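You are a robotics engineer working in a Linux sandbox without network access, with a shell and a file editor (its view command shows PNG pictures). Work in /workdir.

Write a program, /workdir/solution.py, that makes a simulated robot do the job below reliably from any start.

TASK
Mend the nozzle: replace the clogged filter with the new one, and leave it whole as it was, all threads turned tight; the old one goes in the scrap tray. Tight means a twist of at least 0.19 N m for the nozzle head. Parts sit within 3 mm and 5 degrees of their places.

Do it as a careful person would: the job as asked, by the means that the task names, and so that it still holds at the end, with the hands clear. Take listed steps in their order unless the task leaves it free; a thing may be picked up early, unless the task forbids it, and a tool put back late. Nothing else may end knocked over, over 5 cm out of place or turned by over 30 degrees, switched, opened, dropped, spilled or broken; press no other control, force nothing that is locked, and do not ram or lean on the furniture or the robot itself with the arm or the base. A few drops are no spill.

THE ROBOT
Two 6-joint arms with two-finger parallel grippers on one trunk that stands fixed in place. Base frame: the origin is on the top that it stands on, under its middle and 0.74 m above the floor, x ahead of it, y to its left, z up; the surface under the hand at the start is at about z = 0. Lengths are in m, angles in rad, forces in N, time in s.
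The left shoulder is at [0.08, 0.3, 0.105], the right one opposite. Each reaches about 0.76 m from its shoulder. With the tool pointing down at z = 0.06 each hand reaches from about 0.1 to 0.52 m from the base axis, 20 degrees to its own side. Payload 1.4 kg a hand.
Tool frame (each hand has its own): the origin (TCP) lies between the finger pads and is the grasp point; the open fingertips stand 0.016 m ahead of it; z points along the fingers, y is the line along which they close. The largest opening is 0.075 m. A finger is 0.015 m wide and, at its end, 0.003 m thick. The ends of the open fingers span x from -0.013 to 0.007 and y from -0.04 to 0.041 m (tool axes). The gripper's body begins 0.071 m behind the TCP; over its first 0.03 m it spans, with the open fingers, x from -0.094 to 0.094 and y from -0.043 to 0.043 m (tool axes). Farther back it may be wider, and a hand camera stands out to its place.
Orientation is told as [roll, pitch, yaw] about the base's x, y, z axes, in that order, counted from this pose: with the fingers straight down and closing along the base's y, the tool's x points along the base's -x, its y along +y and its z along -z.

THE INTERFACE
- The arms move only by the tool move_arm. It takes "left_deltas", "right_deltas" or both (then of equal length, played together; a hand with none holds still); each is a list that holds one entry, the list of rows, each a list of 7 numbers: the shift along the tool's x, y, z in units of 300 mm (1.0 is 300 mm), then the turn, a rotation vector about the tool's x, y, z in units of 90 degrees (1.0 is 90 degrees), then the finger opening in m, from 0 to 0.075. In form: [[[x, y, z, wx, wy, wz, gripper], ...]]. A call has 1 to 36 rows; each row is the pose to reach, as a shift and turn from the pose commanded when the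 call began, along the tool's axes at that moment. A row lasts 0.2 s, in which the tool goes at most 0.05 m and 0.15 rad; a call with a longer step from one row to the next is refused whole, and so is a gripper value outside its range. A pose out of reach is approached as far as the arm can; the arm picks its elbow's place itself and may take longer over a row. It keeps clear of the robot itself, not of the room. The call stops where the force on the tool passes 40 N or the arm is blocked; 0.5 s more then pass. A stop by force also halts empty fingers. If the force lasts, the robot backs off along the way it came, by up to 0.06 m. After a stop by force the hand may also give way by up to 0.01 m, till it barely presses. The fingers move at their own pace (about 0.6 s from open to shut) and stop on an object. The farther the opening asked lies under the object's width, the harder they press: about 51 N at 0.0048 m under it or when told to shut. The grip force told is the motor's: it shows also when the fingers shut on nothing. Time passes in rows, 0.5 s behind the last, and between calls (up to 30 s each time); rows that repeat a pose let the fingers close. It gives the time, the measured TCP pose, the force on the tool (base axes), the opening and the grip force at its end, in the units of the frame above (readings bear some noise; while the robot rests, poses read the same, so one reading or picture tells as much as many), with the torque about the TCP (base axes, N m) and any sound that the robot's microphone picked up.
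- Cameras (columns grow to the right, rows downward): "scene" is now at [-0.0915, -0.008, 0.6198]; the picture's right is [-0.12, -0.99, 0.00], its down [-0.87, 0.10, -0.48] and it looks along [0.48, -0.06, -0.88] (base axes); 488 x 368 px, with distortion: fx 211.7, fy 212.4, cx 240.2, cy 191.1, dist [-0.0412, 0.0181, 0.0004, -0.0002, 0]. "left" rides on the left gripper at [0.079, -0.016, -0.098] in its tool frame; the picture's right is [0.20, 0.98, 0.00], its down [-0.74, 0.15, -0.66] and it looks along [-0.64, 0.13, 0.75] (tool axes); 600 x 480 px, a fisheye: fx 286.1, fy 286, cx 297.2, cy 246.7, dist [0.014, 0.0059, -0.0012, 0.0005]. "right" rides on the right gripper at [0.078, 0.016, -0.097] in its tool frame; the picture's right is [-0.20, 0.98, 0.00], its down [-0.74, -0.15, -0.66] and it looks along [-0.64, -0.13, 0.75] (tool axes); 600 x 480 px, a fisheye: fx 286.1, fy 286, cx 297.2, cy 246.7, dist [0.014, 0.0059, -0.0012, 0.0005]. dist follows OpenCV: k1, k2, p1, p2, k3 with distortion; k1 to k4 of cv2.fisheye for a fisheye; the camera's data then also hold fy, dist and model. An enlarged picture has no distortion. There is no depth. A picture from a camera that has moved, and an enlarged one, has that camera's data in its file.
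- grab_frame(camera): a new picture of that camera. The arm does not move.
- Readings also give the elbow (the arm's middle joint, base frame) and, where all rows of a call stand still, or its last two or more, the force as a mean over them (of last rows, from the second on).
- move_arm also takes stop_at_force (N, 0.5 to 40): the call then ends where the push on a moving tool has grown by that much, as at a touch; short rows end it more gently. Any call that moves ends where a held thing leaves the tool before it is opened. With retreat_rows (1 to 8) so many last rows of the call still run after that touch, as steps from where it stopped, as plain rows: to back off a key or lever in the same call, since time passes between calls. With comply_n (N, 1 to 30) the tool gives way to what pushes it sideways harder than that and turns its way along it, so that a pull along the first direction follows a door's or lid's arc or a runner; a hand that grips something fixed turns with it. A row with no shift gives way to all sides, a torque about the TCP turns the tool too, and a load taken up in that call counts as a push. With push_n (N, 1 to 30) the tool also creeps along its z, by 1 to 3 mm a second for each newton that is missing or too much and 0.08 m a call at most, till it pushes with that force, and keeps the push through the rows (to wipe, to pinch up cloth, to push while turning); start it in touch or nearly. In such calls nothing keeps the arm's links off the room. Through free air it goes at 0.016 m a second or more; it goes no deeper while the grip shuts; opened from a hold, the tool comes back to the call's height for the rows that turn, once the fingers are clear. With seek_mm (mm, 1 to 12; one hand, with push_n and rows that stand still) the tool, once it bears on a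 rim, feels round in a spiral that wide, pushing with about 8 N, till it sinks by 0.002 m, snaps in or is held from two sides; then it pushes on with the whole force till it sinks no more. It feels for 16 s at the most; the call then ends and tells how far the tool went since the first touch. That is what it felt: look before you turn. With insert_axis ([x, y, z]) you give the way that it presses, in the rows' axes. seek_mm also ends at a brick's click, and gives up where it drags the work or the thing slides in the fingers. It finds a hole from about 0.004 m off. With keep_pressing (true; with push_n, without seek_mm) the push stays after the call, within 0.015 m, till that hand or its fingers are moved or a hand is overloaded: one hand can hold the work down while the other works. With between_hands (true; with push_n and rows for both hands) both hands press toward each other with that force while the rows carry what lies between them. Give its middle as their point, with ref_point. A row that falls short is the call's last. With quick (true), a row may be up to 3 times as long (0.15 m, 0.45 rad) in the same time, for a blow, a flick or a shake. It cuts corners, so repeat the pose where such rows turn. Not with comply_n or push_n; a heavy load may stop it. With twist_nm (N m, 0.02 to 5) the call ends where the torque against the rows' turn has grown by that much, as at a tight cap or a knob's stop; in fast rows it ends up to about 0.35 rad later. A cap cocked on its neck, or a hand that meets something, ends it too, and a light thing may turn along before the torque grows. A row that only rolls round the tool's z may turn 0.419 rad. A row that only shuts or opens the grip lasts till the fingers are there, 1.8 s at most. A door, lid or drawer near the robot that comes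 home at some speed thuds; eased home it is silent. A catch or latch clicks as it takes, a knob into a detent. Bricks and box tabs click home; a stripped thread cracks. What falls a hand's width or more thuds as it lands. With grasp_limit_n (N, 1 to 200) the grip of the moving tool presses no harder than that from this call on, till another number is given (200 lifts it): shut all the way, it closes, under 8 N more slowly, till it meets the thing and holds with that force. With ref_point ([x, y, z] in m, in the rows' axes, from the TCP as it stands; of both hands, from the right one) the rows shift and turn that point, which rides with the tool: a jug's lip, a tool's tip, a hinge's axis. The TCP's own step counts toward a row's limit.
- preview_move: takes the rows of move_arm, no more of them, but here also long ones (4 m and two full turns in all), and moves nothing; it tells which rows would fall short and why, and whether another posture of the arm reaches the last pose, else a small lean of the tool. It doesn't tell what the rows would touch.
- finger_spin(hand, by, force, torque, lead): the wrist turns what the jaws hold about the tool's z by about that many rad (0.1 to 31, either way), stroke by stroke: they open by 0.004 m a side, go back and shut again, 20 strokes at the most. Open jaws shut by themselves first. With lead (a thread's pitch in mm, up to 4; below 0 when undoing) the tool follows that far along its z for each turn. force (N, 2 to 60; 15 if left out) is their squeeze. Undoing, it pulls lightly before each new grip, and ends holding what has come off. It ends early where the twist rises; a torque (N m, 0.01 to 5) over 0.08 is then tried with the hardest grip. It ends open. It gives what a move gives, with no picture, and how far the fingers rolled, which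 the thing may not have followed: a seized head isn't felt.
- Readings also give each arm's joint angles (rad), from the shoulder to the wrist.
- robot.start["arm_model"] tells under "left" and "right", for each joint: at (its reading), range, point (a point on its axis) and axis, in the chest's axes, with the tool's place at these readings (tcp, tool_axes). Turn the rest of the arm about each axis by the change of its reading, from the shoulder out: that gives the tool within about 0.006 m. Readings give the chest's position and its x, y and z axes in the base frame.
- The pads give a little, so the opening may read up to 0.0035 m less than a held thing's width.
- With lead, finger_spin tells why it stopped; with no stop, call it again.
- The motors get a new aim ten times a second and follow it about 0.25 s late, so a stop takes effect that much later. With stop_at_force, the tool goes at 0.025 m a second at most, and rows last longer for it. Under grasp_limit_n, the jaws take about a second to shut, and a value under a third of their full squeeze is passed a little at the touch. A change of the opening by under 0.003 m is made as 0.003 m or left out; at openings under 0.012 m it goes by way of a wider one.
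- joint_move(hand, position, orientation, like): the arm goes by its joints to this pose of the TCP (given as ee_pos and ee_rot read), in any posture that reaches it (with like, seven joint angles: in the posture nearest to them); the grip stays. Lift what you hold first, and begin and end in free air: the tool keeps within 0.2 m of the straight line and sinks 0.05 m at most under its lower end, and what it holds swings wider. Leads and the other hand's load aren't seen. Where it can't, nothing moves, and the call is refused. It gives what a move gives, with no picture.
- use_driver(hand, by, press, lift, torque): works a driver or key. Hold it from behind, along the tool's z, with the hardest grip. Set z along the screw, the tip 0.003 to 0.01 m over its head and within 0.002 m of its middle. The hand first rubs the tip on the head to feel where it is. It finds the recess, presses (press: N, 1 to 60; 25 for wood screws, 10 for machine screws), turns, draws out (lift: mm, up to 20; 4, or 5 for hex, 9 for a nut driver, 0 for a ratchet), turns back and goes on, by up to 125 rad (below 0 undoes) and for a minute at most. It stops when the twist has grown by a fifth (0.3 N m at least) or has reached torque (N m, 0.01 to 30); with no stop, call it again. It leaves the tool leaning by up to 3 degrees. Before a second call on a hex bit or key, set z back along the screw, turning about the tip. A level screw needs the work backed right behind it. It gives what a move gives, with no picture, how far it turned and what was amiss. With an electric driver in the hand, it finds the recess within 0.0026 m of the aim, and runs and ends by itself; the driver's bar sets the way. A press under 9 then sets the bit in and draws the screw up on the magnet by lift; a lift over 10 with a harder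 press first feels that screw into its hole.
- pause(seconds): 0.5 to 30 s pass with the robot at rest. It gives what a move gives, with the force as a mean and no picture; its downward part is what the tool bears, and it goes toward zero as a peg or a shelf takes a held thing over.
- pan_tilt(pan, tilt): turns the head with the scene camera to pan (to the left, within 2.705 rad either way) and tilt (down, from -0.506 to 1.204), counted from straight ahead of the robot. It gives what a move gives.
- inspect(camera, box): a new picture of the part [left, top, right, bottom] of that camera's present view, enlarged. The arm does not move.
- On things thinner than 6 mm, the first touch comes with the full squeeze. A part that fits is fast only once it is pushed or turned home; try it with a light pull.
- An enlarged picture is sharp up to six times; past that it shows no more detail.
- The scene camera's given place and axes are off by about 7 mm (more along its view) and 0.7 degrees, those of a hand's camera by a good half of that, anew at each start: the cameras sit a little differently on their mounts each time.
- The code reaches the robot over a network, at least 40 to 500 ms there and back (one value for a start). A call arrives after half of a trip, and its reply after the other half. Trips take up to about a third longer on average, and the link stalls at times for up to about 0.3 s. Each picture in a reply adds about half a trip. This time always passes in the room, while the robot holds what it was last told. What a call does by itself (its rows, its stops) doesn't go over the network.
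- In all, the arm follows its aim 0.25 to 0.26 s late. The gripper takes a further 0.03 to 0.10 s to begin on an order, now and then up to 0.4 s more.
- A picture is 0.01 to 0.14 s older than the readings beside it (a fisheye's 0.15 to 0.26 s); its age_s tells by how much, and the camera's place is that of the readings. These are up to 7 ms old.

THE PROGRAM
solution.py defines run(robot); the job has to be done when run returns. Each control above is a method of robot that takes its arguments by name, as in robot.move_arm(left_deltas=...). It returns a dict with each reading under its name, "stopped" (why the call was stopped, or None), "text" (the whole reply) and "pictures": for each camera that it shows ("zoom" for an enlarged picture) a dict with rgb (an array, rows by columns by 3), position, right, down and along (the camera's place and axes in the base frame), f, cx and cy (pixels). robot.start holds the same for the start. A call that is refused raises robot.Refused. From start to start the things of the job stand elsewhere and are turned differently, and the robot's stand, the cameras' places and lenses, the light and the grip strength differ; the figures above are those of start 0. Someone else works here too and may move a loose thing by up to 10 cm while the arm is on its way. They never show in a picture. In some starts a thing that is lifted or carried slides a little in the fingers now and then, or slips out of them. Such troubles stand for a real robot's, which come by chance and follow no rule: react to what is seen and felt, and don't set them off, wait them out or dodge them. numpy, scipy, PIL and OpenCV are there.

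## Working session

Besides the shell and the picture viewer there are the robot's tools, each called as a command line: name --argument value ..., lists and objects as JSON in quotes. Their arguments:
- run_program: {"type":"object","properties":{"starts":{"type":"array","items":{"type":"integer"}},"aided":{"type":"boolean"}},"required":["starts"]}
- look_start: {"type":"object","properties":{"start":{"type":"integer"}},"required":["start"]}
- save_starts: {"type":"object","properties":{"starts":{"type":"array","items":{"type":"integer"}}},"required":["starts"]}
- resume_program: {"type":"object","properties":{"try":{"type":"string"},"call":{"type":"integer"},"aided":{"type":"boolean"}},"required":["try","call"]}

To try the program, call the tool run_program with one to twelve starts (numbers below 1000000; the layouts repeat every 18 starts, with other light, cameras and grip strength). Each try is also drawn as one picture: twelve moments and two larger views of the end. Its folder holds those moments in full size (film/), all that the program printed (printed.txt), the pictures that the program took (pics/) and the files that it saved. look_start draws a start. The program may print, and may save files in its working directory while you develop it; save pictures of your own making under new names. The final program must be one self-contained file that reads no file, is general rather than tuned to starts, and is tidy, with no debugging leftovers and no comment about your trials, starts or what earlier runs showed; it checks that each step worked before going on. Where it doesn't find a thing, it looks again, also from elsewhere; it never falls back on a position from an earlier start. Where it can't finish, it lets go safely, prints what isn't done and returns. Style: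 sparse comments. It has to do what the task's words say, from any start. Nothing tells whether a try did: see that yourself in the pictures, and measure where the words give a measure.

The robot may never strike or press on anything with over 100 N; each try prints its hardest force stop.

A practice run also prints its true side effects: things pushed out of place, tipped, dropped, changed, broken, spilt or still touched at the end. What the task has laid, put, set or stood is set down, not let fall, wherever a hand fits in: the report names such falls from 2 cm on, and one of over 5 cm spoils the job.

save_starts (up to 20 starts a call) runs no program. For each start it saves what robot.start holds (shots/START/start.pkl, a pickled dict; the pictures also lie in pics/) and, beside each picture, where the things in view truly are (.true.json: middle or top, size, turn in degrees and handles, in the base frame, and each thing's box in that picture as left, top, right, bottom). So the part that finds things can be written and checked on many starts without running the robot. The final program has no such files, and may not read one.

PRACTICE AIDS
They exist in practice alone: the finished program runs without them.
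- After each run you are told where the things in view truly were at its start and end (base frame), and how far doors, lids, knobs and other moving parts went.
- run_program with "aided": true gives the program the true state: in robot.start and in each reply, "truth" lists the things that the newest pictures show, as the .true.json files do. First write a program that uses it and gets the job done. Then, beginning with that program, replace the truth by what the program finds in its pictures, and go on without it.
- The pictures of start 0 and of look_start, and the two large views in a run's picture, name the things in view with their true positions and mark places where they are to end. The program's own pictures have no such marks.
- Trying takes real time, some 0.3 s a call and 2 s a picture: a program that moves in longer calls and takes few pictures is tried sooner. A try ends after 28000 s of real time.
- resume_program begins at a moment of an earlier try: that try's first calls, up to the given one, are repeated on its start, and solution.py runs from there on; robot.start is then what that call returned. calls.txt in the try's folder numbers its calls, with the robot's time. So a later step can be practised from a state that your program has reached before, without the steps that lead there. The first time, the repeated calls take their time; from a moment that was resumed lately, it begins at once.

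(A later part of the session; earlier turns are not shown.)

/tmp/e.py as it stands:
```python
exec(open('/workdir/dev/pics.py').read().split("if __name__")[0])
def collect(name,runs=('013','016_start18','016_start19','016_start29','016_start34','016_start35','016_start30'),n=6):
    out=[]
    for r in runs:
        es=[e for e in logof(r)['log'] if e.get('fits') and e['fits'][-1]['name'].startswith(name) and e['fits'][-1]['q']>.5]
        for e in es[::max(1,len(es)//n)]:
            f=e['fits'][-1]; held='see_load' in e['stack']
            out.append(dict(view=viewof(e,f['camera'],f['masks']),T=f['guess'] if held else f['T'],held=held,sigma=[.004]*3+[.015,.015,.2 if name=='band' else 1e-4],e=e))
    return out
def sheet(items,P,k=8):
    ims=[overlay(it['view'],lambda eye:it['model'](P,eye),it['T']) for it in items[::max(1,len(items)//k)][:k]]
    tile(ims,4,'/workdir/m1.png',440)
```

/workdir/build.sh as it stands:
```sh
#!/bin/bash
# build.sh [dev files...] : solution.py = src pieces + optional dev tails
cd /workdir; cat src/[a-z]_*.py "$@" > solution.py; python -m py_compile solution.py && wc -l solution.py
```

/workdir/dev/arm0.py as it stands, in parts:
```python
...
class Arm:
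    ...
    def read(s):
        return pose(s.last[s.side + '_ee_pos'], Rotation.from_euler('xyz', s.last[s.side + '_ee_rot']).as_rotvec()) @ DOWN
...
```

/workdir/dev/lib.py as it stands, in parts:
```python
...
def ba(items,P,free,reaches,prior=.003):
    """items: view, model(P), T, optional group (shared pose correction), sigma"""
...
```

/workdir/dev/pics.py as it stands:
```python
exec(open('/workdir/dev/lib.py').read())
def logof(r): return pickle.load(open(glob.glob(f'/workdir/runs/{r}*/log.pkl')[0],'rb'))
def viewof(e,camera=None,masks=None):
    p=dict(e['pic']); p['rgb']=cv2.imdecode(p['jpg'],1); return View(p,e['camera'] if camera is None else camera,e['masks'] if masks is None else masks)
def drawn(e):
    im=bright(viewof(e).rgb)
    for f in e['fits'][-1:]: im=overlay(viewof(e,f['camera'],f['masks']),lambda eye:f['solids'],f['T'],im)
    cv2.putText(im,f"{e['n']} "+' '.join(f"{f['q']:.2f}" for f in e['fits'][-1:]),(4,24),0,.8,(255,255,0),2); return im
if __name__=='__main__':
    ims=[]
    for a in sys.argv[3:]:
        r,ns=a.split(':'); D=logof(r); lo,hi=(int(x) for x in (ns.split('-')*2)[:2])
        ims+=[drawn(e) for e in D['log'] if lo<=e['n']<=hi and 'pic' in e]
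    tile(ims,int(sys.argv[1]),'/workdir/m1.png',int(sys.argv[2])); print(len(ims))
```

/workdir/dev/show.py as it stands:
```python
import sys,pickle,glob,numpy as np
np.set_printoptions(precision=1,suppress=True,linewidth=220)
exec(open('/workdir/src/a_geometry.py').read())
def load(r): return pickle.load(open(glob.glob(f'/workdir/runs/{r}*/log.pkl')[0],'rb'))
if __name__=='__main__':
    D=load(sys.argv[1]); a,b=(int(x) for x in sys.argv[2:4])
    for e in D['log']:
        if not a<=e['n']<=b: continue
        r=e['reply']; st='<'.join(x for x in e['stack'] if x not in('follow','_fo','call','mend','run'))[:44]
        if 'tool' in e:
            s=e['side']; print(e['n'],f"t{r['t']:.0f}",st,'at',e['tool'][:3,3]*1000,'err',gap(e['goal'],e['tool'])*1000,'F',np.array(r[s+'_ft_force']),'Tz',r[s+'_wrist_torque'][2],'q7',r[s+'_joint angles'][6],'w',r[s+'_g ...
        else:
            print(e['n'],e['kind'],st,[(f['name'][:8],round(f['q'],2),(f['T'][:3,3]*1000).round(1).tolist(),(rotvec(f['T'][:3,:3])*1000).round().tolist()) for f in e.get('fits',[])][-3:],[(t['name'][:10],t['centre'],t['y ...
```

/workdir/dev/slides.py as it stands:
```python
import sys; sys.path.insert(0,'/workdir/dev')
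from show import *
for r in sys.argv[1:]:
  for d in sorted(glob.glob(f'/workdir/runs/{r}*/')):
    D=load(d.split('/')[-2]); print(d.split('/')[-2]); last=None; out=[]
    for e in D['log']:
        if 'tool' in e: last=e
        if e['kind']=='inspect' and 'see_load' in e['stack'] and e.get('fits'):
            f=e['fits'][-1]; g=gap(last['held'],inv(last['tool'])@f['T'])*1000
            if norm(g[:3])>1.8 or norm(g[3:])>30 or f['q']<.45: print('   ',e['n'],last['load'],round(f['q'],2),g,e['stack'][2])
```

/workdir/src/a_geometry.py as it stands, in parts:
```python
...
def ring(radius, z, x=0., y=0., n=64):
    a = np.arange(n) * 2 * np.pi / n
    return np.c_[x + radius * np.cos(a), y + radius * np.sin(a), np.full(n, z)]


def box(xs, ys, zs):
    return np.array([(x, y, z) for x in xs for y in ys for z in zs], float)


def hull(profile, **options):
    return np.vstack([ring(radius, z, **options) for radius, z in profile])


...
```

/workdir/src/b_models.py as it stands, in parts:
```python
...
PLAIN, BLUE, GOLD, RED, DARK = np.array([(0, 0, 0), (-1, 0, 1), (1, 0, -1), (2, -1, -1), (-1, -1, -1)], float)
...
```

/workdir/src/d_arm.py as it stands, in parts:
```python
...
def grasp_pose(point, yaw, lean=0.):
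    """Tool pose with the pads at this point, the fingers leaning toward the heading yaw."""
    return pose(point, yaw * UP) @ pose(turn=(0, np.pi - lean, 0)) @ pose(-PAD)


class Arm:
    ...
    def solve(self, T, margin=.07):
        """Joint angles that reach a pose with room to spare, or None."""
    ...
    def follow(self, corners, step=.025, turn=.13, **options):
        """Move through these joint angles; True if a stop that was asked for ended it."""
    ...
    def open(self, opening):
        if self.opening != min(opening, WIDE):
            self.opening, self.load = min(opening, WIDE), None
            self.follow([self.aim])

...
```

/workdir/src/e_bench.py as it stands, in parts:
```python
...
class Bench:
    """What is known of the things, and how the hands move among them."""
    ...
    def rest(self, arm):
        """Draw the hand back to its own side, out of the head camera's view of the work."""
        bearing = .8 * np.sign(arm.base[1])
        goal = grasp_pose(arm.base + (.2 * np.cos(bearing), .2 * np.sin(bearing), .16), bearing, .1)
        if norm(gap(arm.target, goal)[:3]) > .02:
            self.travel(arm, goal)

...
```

View /workdir/m1.png

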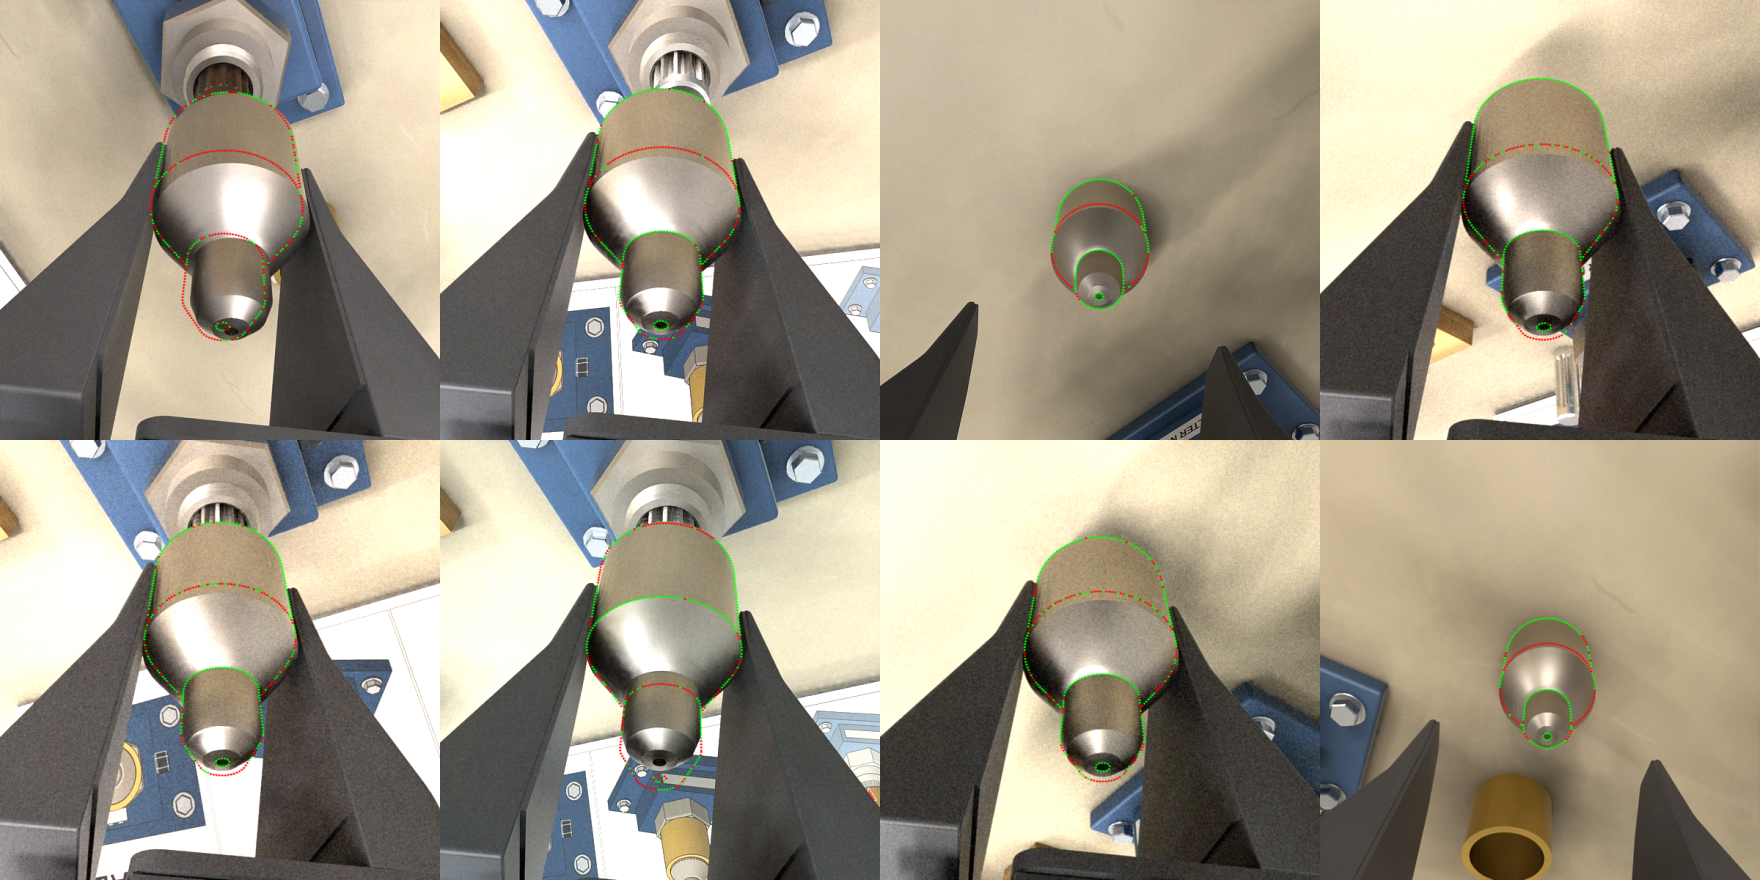

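```bash
cd /workdir; cat > /tmp/f.py <<'E'
exec(open('/tmp/e.py').read())
P=dict(r=.02,b=.0003,z1=.0332,r2=.009,z2=.047,r3=.009,z3=.061,r4=.0035,z4=.066,hole=.0014)
def m(P,eye):
    g=type('o',(),P)
    return [(hull([(g.r,0),(g.r,g.z1)]),PLAIN),(hull([(g.r,g.z1),(g.r2,g.z2)]),PLAIN),(hull([(g.r2,g.z2),(g.r2,g.z3)]),PLAIN),(hull([(g.r2,g.z3),(g.r4,g.z4)]),PLAIN),(ring(g.hole,g.z4),DARK)]
I=collect('head')
for it in I: it['model']=m
X=ba(I,P,[k for k in P if k not in('r','b','r3')],(12,9,7,5,4,3,3,2,2,2),.002); sheet(I,P)
E
python /tmp/f.py; cp m1.png m2.png; cat > /tmp/f.py <<'E'
exec(open('/tmp/e.py').read())
P=dict(r=.0245,h=.044,ri=.0206,ri0=.0206,b=.0005)
def m(P,eye):
    g=type('o',(),P)
    return [(box((.024,.0315),(-.008,.008),(.012,.032)),PLAIN),(hull([(g.r,0),(g.r,g.h)]),GOLD),(ring(g.r,g.h),PLAIN),(ring(g.ri,g.h),PLAIN)]
I=collect('band')
for it in I: it['model']=m
X=ba(I,P,['h','ri'],(9,7,5,4,3,3,2,2,2),.002); sheet(I,P)
E
python /tmp/f.py
```

```text
{'z1': 0.0339, 'r2': 0.00896, 'z2': 0.04687, 'z3': 0.0604, 'r4': 0.00336, 'z4': 0.06541, 'hole': 0.00141}
[0.5, 0.82, 0.79, 0.78, 0.81, 0.79, 0.82, 0.81, 0.81, 0.82, 0.82, 0.77, 0.79, 0.81, 0.78, 0.79, 0.78, 0.39, 0.85, 0.8, 0.79, 0.81, 0.81, 0.85, 0.82, 0.78, 0.81, 0.85, 0.43, 0.36, 0.55, 0.8, 0.81, 0.81, 0.81, 0.84, 0.82, 0.79, 0.79, 0.82, 0.8, 0.78, 0.77, 0.78, 0.77, 0.78, 0.45, 0.3, 0.81, 0.82, 0.79, 0.79, 0.76]
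{'h': 0.04426, 'ri': 0.02036}
[0.85, 0.83, 0.91, 0.86, 0.93, 0.83, 0.44, 0.78, 0.85, 0.81, 0.89, 0.83, 0.9, 0.85, 0.47, 0.84, 0.82, 0.83, 0.87, 0.83, 0.88, 0.85, 0.82, 0.81, 0.86, 0.32, 0.92, 0.87, 0.93, 0.84, 0.33, 0.82, 0.86, 0.85, 0.87, 0.84, 0.87, 0.83, 0.8, 0.82, 0.83, 0.82, 0.85, 0.82, 0.82, 0.87, 0.83, 0.85, 0.81, 0.77, 0.9]
```

View /workdir/m2.png

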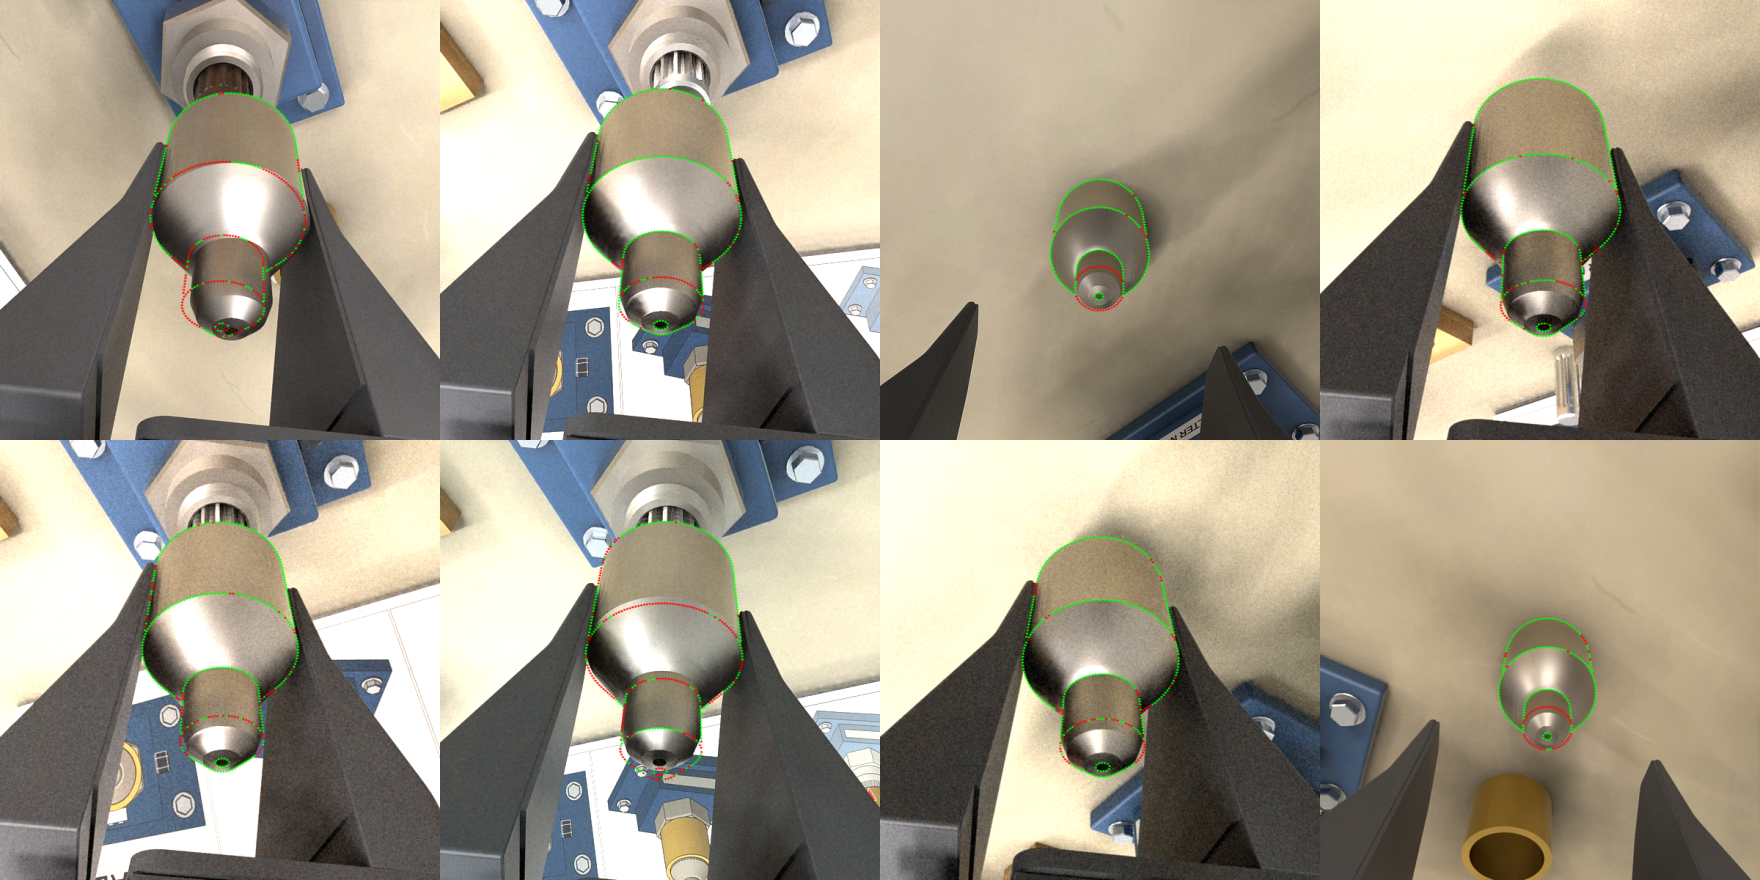

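View /workdir/m1.png

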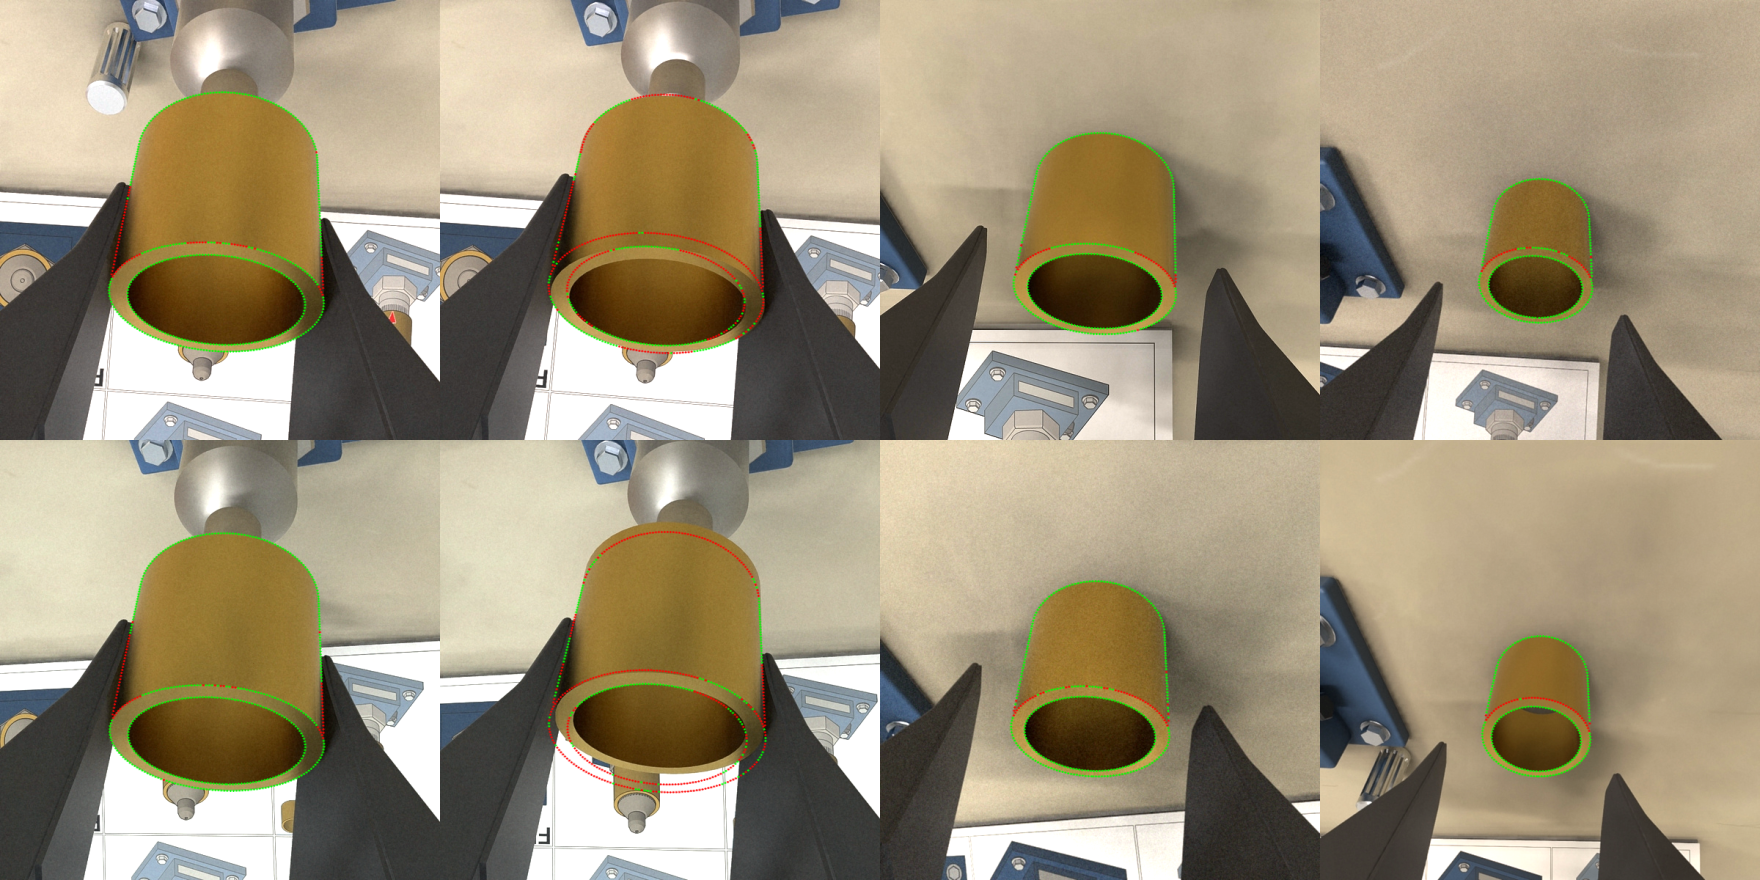

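```bash
cd /workdir
cat > dev/e7.py <<'E'

def run(robot):
    import pickle
    b=Bench(robot); a=b.left; out=[]
    b.rest(a)
    for r,z,lean in((.28,.15,0),(.44,.1,.4)):
        q0=a.solve(grasp_pose(a.base+(r*np.cos(1.2),r*np.sin(1.2),z),1.2,lean+.1)); a.follow([q0])
        sg=np.array([1,1,1,-1,1,1])
        for d in [-.08]+list(-.08+.008*np.arange(1,11))+[.06,.061,.061]+list(.06-.008*np.arange(1,9))+[-.06,.04,-.06,0]:
            a.follow([q0+d*sg]); out.append((r,d,a.joints-a.aim))
    pickle.dump(out,open('log.pkl','wb'))
E
./build.sh dev/e7.py
```

```text
851 solution.py
```

run_program --starts '[22,29,18]'

```text
start 22: the program ran to its end; ended at 77 s after 55 calls; force stops 0; side effects: none; picture: runs/017_start22/film.png
truly, at the start (base frame, m): filter middle [0.142, -0.123, 0.025], turned -127.0 degrees; heater band middle [0.269, 0.055, 0.084], turned -90.0 degrees; nozzle head middle [0.265, 0.055, 0.107], turned -90.0 degrees; scrap tray top [0.335, -0.209, 0.004], turned -88.0 degrees; scrap tray middle [0.335, -0.209, 0.015], turned -88.0 degrees; nozzle leaflet middle [0.471, 0.115, 0.133], turned -88.0 degrees; cup rail middle [0.35, -0.52, 0.032], turned -90.0 degrees; cup rail middle [0.28, -0.52, 0.032], turned -90.0 degrees; filter block middle [0.235, -0.085, 0.009], turned -90.0 degrees; thumb nut middle [0.21, -0.485, 0.008], turned -90.0 degrees; thumb nut middle [0.21, -0.555, 0.008], turned -90.0 degrees
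truly, at the end (base frame, m): filter middle [0.142, -0.123, 0.025], turned -127.0 degrees; heater band middle [0.269, 0.055, 0.084], turned -90.0 degrees; nozzle head middle [0.265, 0.055, 0.107], turned -90.0 degrees; scrap tray top [0.335, -0.209, 0.004], turned -88.0 degrees; scrap tray middle [0.335, -0.209, 0.015], turned -88.0 degrees; cup rail middle [0.35, -0.52, 0.032], turned -90.0 degrees; cup rail middle [0.28, -0.52, 0.032], turned -90.0 degrees; filter block middle [0.235, -0.085, 0.009], turned -90.0 degrees; thumb nut middle [0.21, -0.485, 0.008], turned -90.0 degrees; thumb nut middle [0.21, -0.555, 0.008], turned -90.0 degrees; nozzle leaflet middle [0.471, 0.115, 0.133], turned -88.0 degrees

start 29: the program ran to its end; ended at 75 s after 55 calls; force stops 0; side effects: none; picture: runs/017_start29/film.png
truly, at the start (base frame, m): filter middle [0.471, 0.146, 0.025], turned -70.0 degrees; heater band middle [0.319, 0.155, 0.084], turned -90.0 degrees; nozzle head middle [0.315, 0.155, 0.107], turned -90.0 degrees; scrap tray top [0.381, -0.146, 0.004], turned -64.0 degrees; cup rail middle [0.4, -0.42, 0.032], turned -90.0 degrees; cup rail middle [0.33, -0.42, 0.032], turned -90.0 degrees; scrap tray middle [0.381, -0.146, 0.015], turned -64.0 degrees; thumb nut middle [0.26, -0.385, 0.008], turned -90.0 degrees; thumb nut middle [0.26, -0.455, 0.008], turned -90.0 degrees; nozzle leaflet middle [0.612, 0.062, 0.133], turned -92.0 degrees; filter block middle [0.285, 0.015, 0.009], turned -90.0 degrees; gripper leaflet middle [0.639, -0.615, 0.133], turned -90.0 degrees
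truly, at the end (base frame, m): filter middle [0.471, 0.146, 0.025], turned -70.0 degrees; heater band middle [0.319, 0.155, 0.084], turned -90.0 degrees; nozzle head middle [0.315, 0.155, 0.107], turned -90.0 degrees; scrap tray top [0.381, -0.146, 0.004], turned -64.0 degrees; cup rail middle [0.4, -0.42, 0.032], turned -90.0 degrees; cup rail middle [0.33, -0.42, 0.032], turned -90.0 degrees; scrap tray middle [0.381, -0.146, 0.015], turned -64.0 degrees; thumb nut middle [0.26, -0.385, 0.008], turned -90.0 degrees; thumb nut middle [0.26, -0.455, 0.008], turned -90.0 degrees; filter block middle [0.285, 0.015, 0.009], turned -90.0 degrees; gripper leaflet middle [0.639, -0.615, 0.133], turned -90.0 degrees; nozzle leaflet middle [0.612, 0.062, 0.133], turned -92.0 degrees

start 18: the program ran to its end; ended at 73 s after 55 calls; force stops 0; side effects: none; picture: runs/017_start18/film.png
truly, at the start (base frame, m): filter middle [0.23, 0.07, 0.025], turned 25.0 degrees; heater band middle [0.319, 0.105, 0.084], turned -90.0 degrees; nozzle head middle [0.315, 0.105, 0.107], turned -90.0 degrees; scrap tray top [0.276, -0.158, 0.004], turned -76.0 degrees; cup rail middle [0.4, -0.47, 0.032], turned -90.0 degrees; scrap tray middle [0.276, -0.158, 0.015], turned -76.0 degrees; cup rail middle [0.33, -0.47, 0.032], turned -90.0 degrees; thumb nut middle [0.26, -0.435, 0.008], turned -90.0 degrees; nozzle leaflet middle [0.513, 0.086, 0.133], turned -85.0 degrees; thumb nut middle [0.26, -0.505, 0.008], turned -90.0 degrees; filter block middle [0.285, -0.035, 0.009], turned -90.0 degrees; gripper leaflet middle [0.639, -0.665, 0.133], turned -90.0 degrees
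truly, at the end (base frame, m): filter middle [0.23, 0.07, 0.025], turned 25.0 degrees; heater band middle [0.319, 0.105, 0.084], turned -90.0 degrees; nozzle head middle [0.315, 0.105, 0.107], turned -90.0 degrees; scrap tray top [0.276, -0.158, 0.004], turned -76.0 degrees; cup rail middle [0.4, -0.47, 0.032], turned -90.0 degrees; scrap tray middle [0.276, -0.158, 0.015], turned -76.0 degrees; cup rail middle [0.33, -0.47, 0.032], turned -90.0 degrees; thumb nut middle [0.26, -0.435, 0.008], turned -90.0 degrees; thumb nut middle [0.26, -0.505, 0.008], turned -90.0 degrees; filter block middle [0.285, -0.035, 0.009], turned -90.0 degrees; nozzle leaflet middle [0.513, 0.086, 0.133], turned -85.0 degrees; gripper leaflet middle [0.639, -0.665, 0.133], turned -90.0 degrees
```

```bash
cd /workdir && ls -la . src dev && wc -l src/*.py && cat build.sh
```

```text
.:
total 4568
drwxr-xr-x  9 agent agent    4096 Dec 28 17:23 .
drwxr-xr-x 22 root  root     4096 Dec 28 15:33 ..
drwxr-xr-x  2 agent agent    4096 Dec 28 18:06 __pycache__
-rwxr-xr-x  1 agent agent     192 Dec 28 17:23 build.sh
drwxr-xr-x  2 agent agent    4096 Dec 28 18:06 dev
-rw-r--r--  1 agent agent 2194100 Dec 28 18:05 m1.png
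-rw-r--r--  1 agent agent 2390263 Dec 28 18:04 m2.png
-rw-r--r--  1 agent agent     410 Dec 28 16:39 mont.py
drwxr-xr-x  2 agent agent    4096 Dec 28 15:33 pics
drwxr-xr-x 34 agent agent    4096 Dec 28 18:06 runs
drwxr-xr-x 20 agent agent    4096 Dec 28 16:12 shots
-rw-r--r--  1 agent agent   39214 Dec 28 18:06 solution.py
drwxr-xr-x  2 agent agent    4096 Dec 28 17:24 src
drwxr-xr-x  3 agent agent    4096 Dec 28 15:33 start0

dev:
total 80
drwxr-xr-x 2 agent agent 4096 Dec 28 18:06 .
drwxr-xr-x 9 agent agent 4096 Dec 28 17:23 ..
-rw-r--r-- 1 agent agent 3465 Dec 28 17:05 arm0.py
-rw-r--r-- 1 agent agent 2812 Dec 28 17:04 ba.py
-rw-r--r-- 1 agent agent 2449 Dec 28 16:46 base0.py
-rw-r--r-- 1 agent agent  896 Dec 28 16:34 e1.py
-rw-r--r-- 1 agent agent 1257 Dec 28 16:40 e2.py
-rw-r--r-- 1 agent agent  422 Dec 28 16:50 e3.py
-rw-r--r-- 1 agent agent  881 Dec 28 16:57 e4.py
-rw-r--r-- 1 agent agent 1004 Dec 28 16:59 e5.py
-rw-r--r-- 1 agent agent 1173 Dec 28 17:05 e6.py
-rw-r--r-- 1 agent agent  496 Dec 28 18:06 e7.py
-rw-r--r-- 1 agent agent 3608 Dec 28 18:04 lib.py
-rw-r--r-- 1 agent agent  897 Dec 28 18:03 pics.py
-rw-r--r-- 1 agent agent 1099 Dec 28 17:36 show.py
-rw-r--r-- 1 agent agent  557 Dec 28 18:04 slides.py
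-rw-r--r-- 1 agent agent 2178 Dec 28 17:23 tail.py
-rw-r--r-- 1 agent agent 1045 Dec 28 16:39 util.py
-rw-r--r-- 1 agent agent 5102 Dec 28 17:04 vis0.py

src:
total 60
drwxr-xr-x 2 agent agent 4096 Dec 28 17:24 .
drwxr-xr-x 9 agent agent 4096 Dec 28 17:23 ..
-rw-r--r-- 1 agent agent 1694 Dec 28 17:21 a_geometry.py
-rw-r--r-- 1 agent agent 3072 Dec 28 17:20 b_models.py
-rw-r--r-- 1 agent agent 7008 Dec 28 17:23 c_vision.py
-rw-r--r-- 1 agent agent 8525 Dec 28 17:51 d_arm.py
-rw-r--r-- 1 agent agent 7891 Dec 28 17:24 e_bench.py
-rw-r--r-- 1 agent agent 1739 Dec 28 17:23 f_finder.py
-rw-r--r-- 1 agent agent 8789 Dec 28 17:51 g_job.py
   68 src/a_geometry.py
   64 src/b_models.py
  129 src/c_vision.py
  187 src/d_arm.py
  158 src/e_bench.py
   34 src/f_finder.py
  200 src/g_job.py
  840 total
#!/bin/bash
# build.sh [dev files...] : solution.py = src pieces + optional dev tails
cd /workdir; cat src/[a-z]_*.py "$@" > solution.py; python -m py_compile solution.py && wc -l solution.py
```

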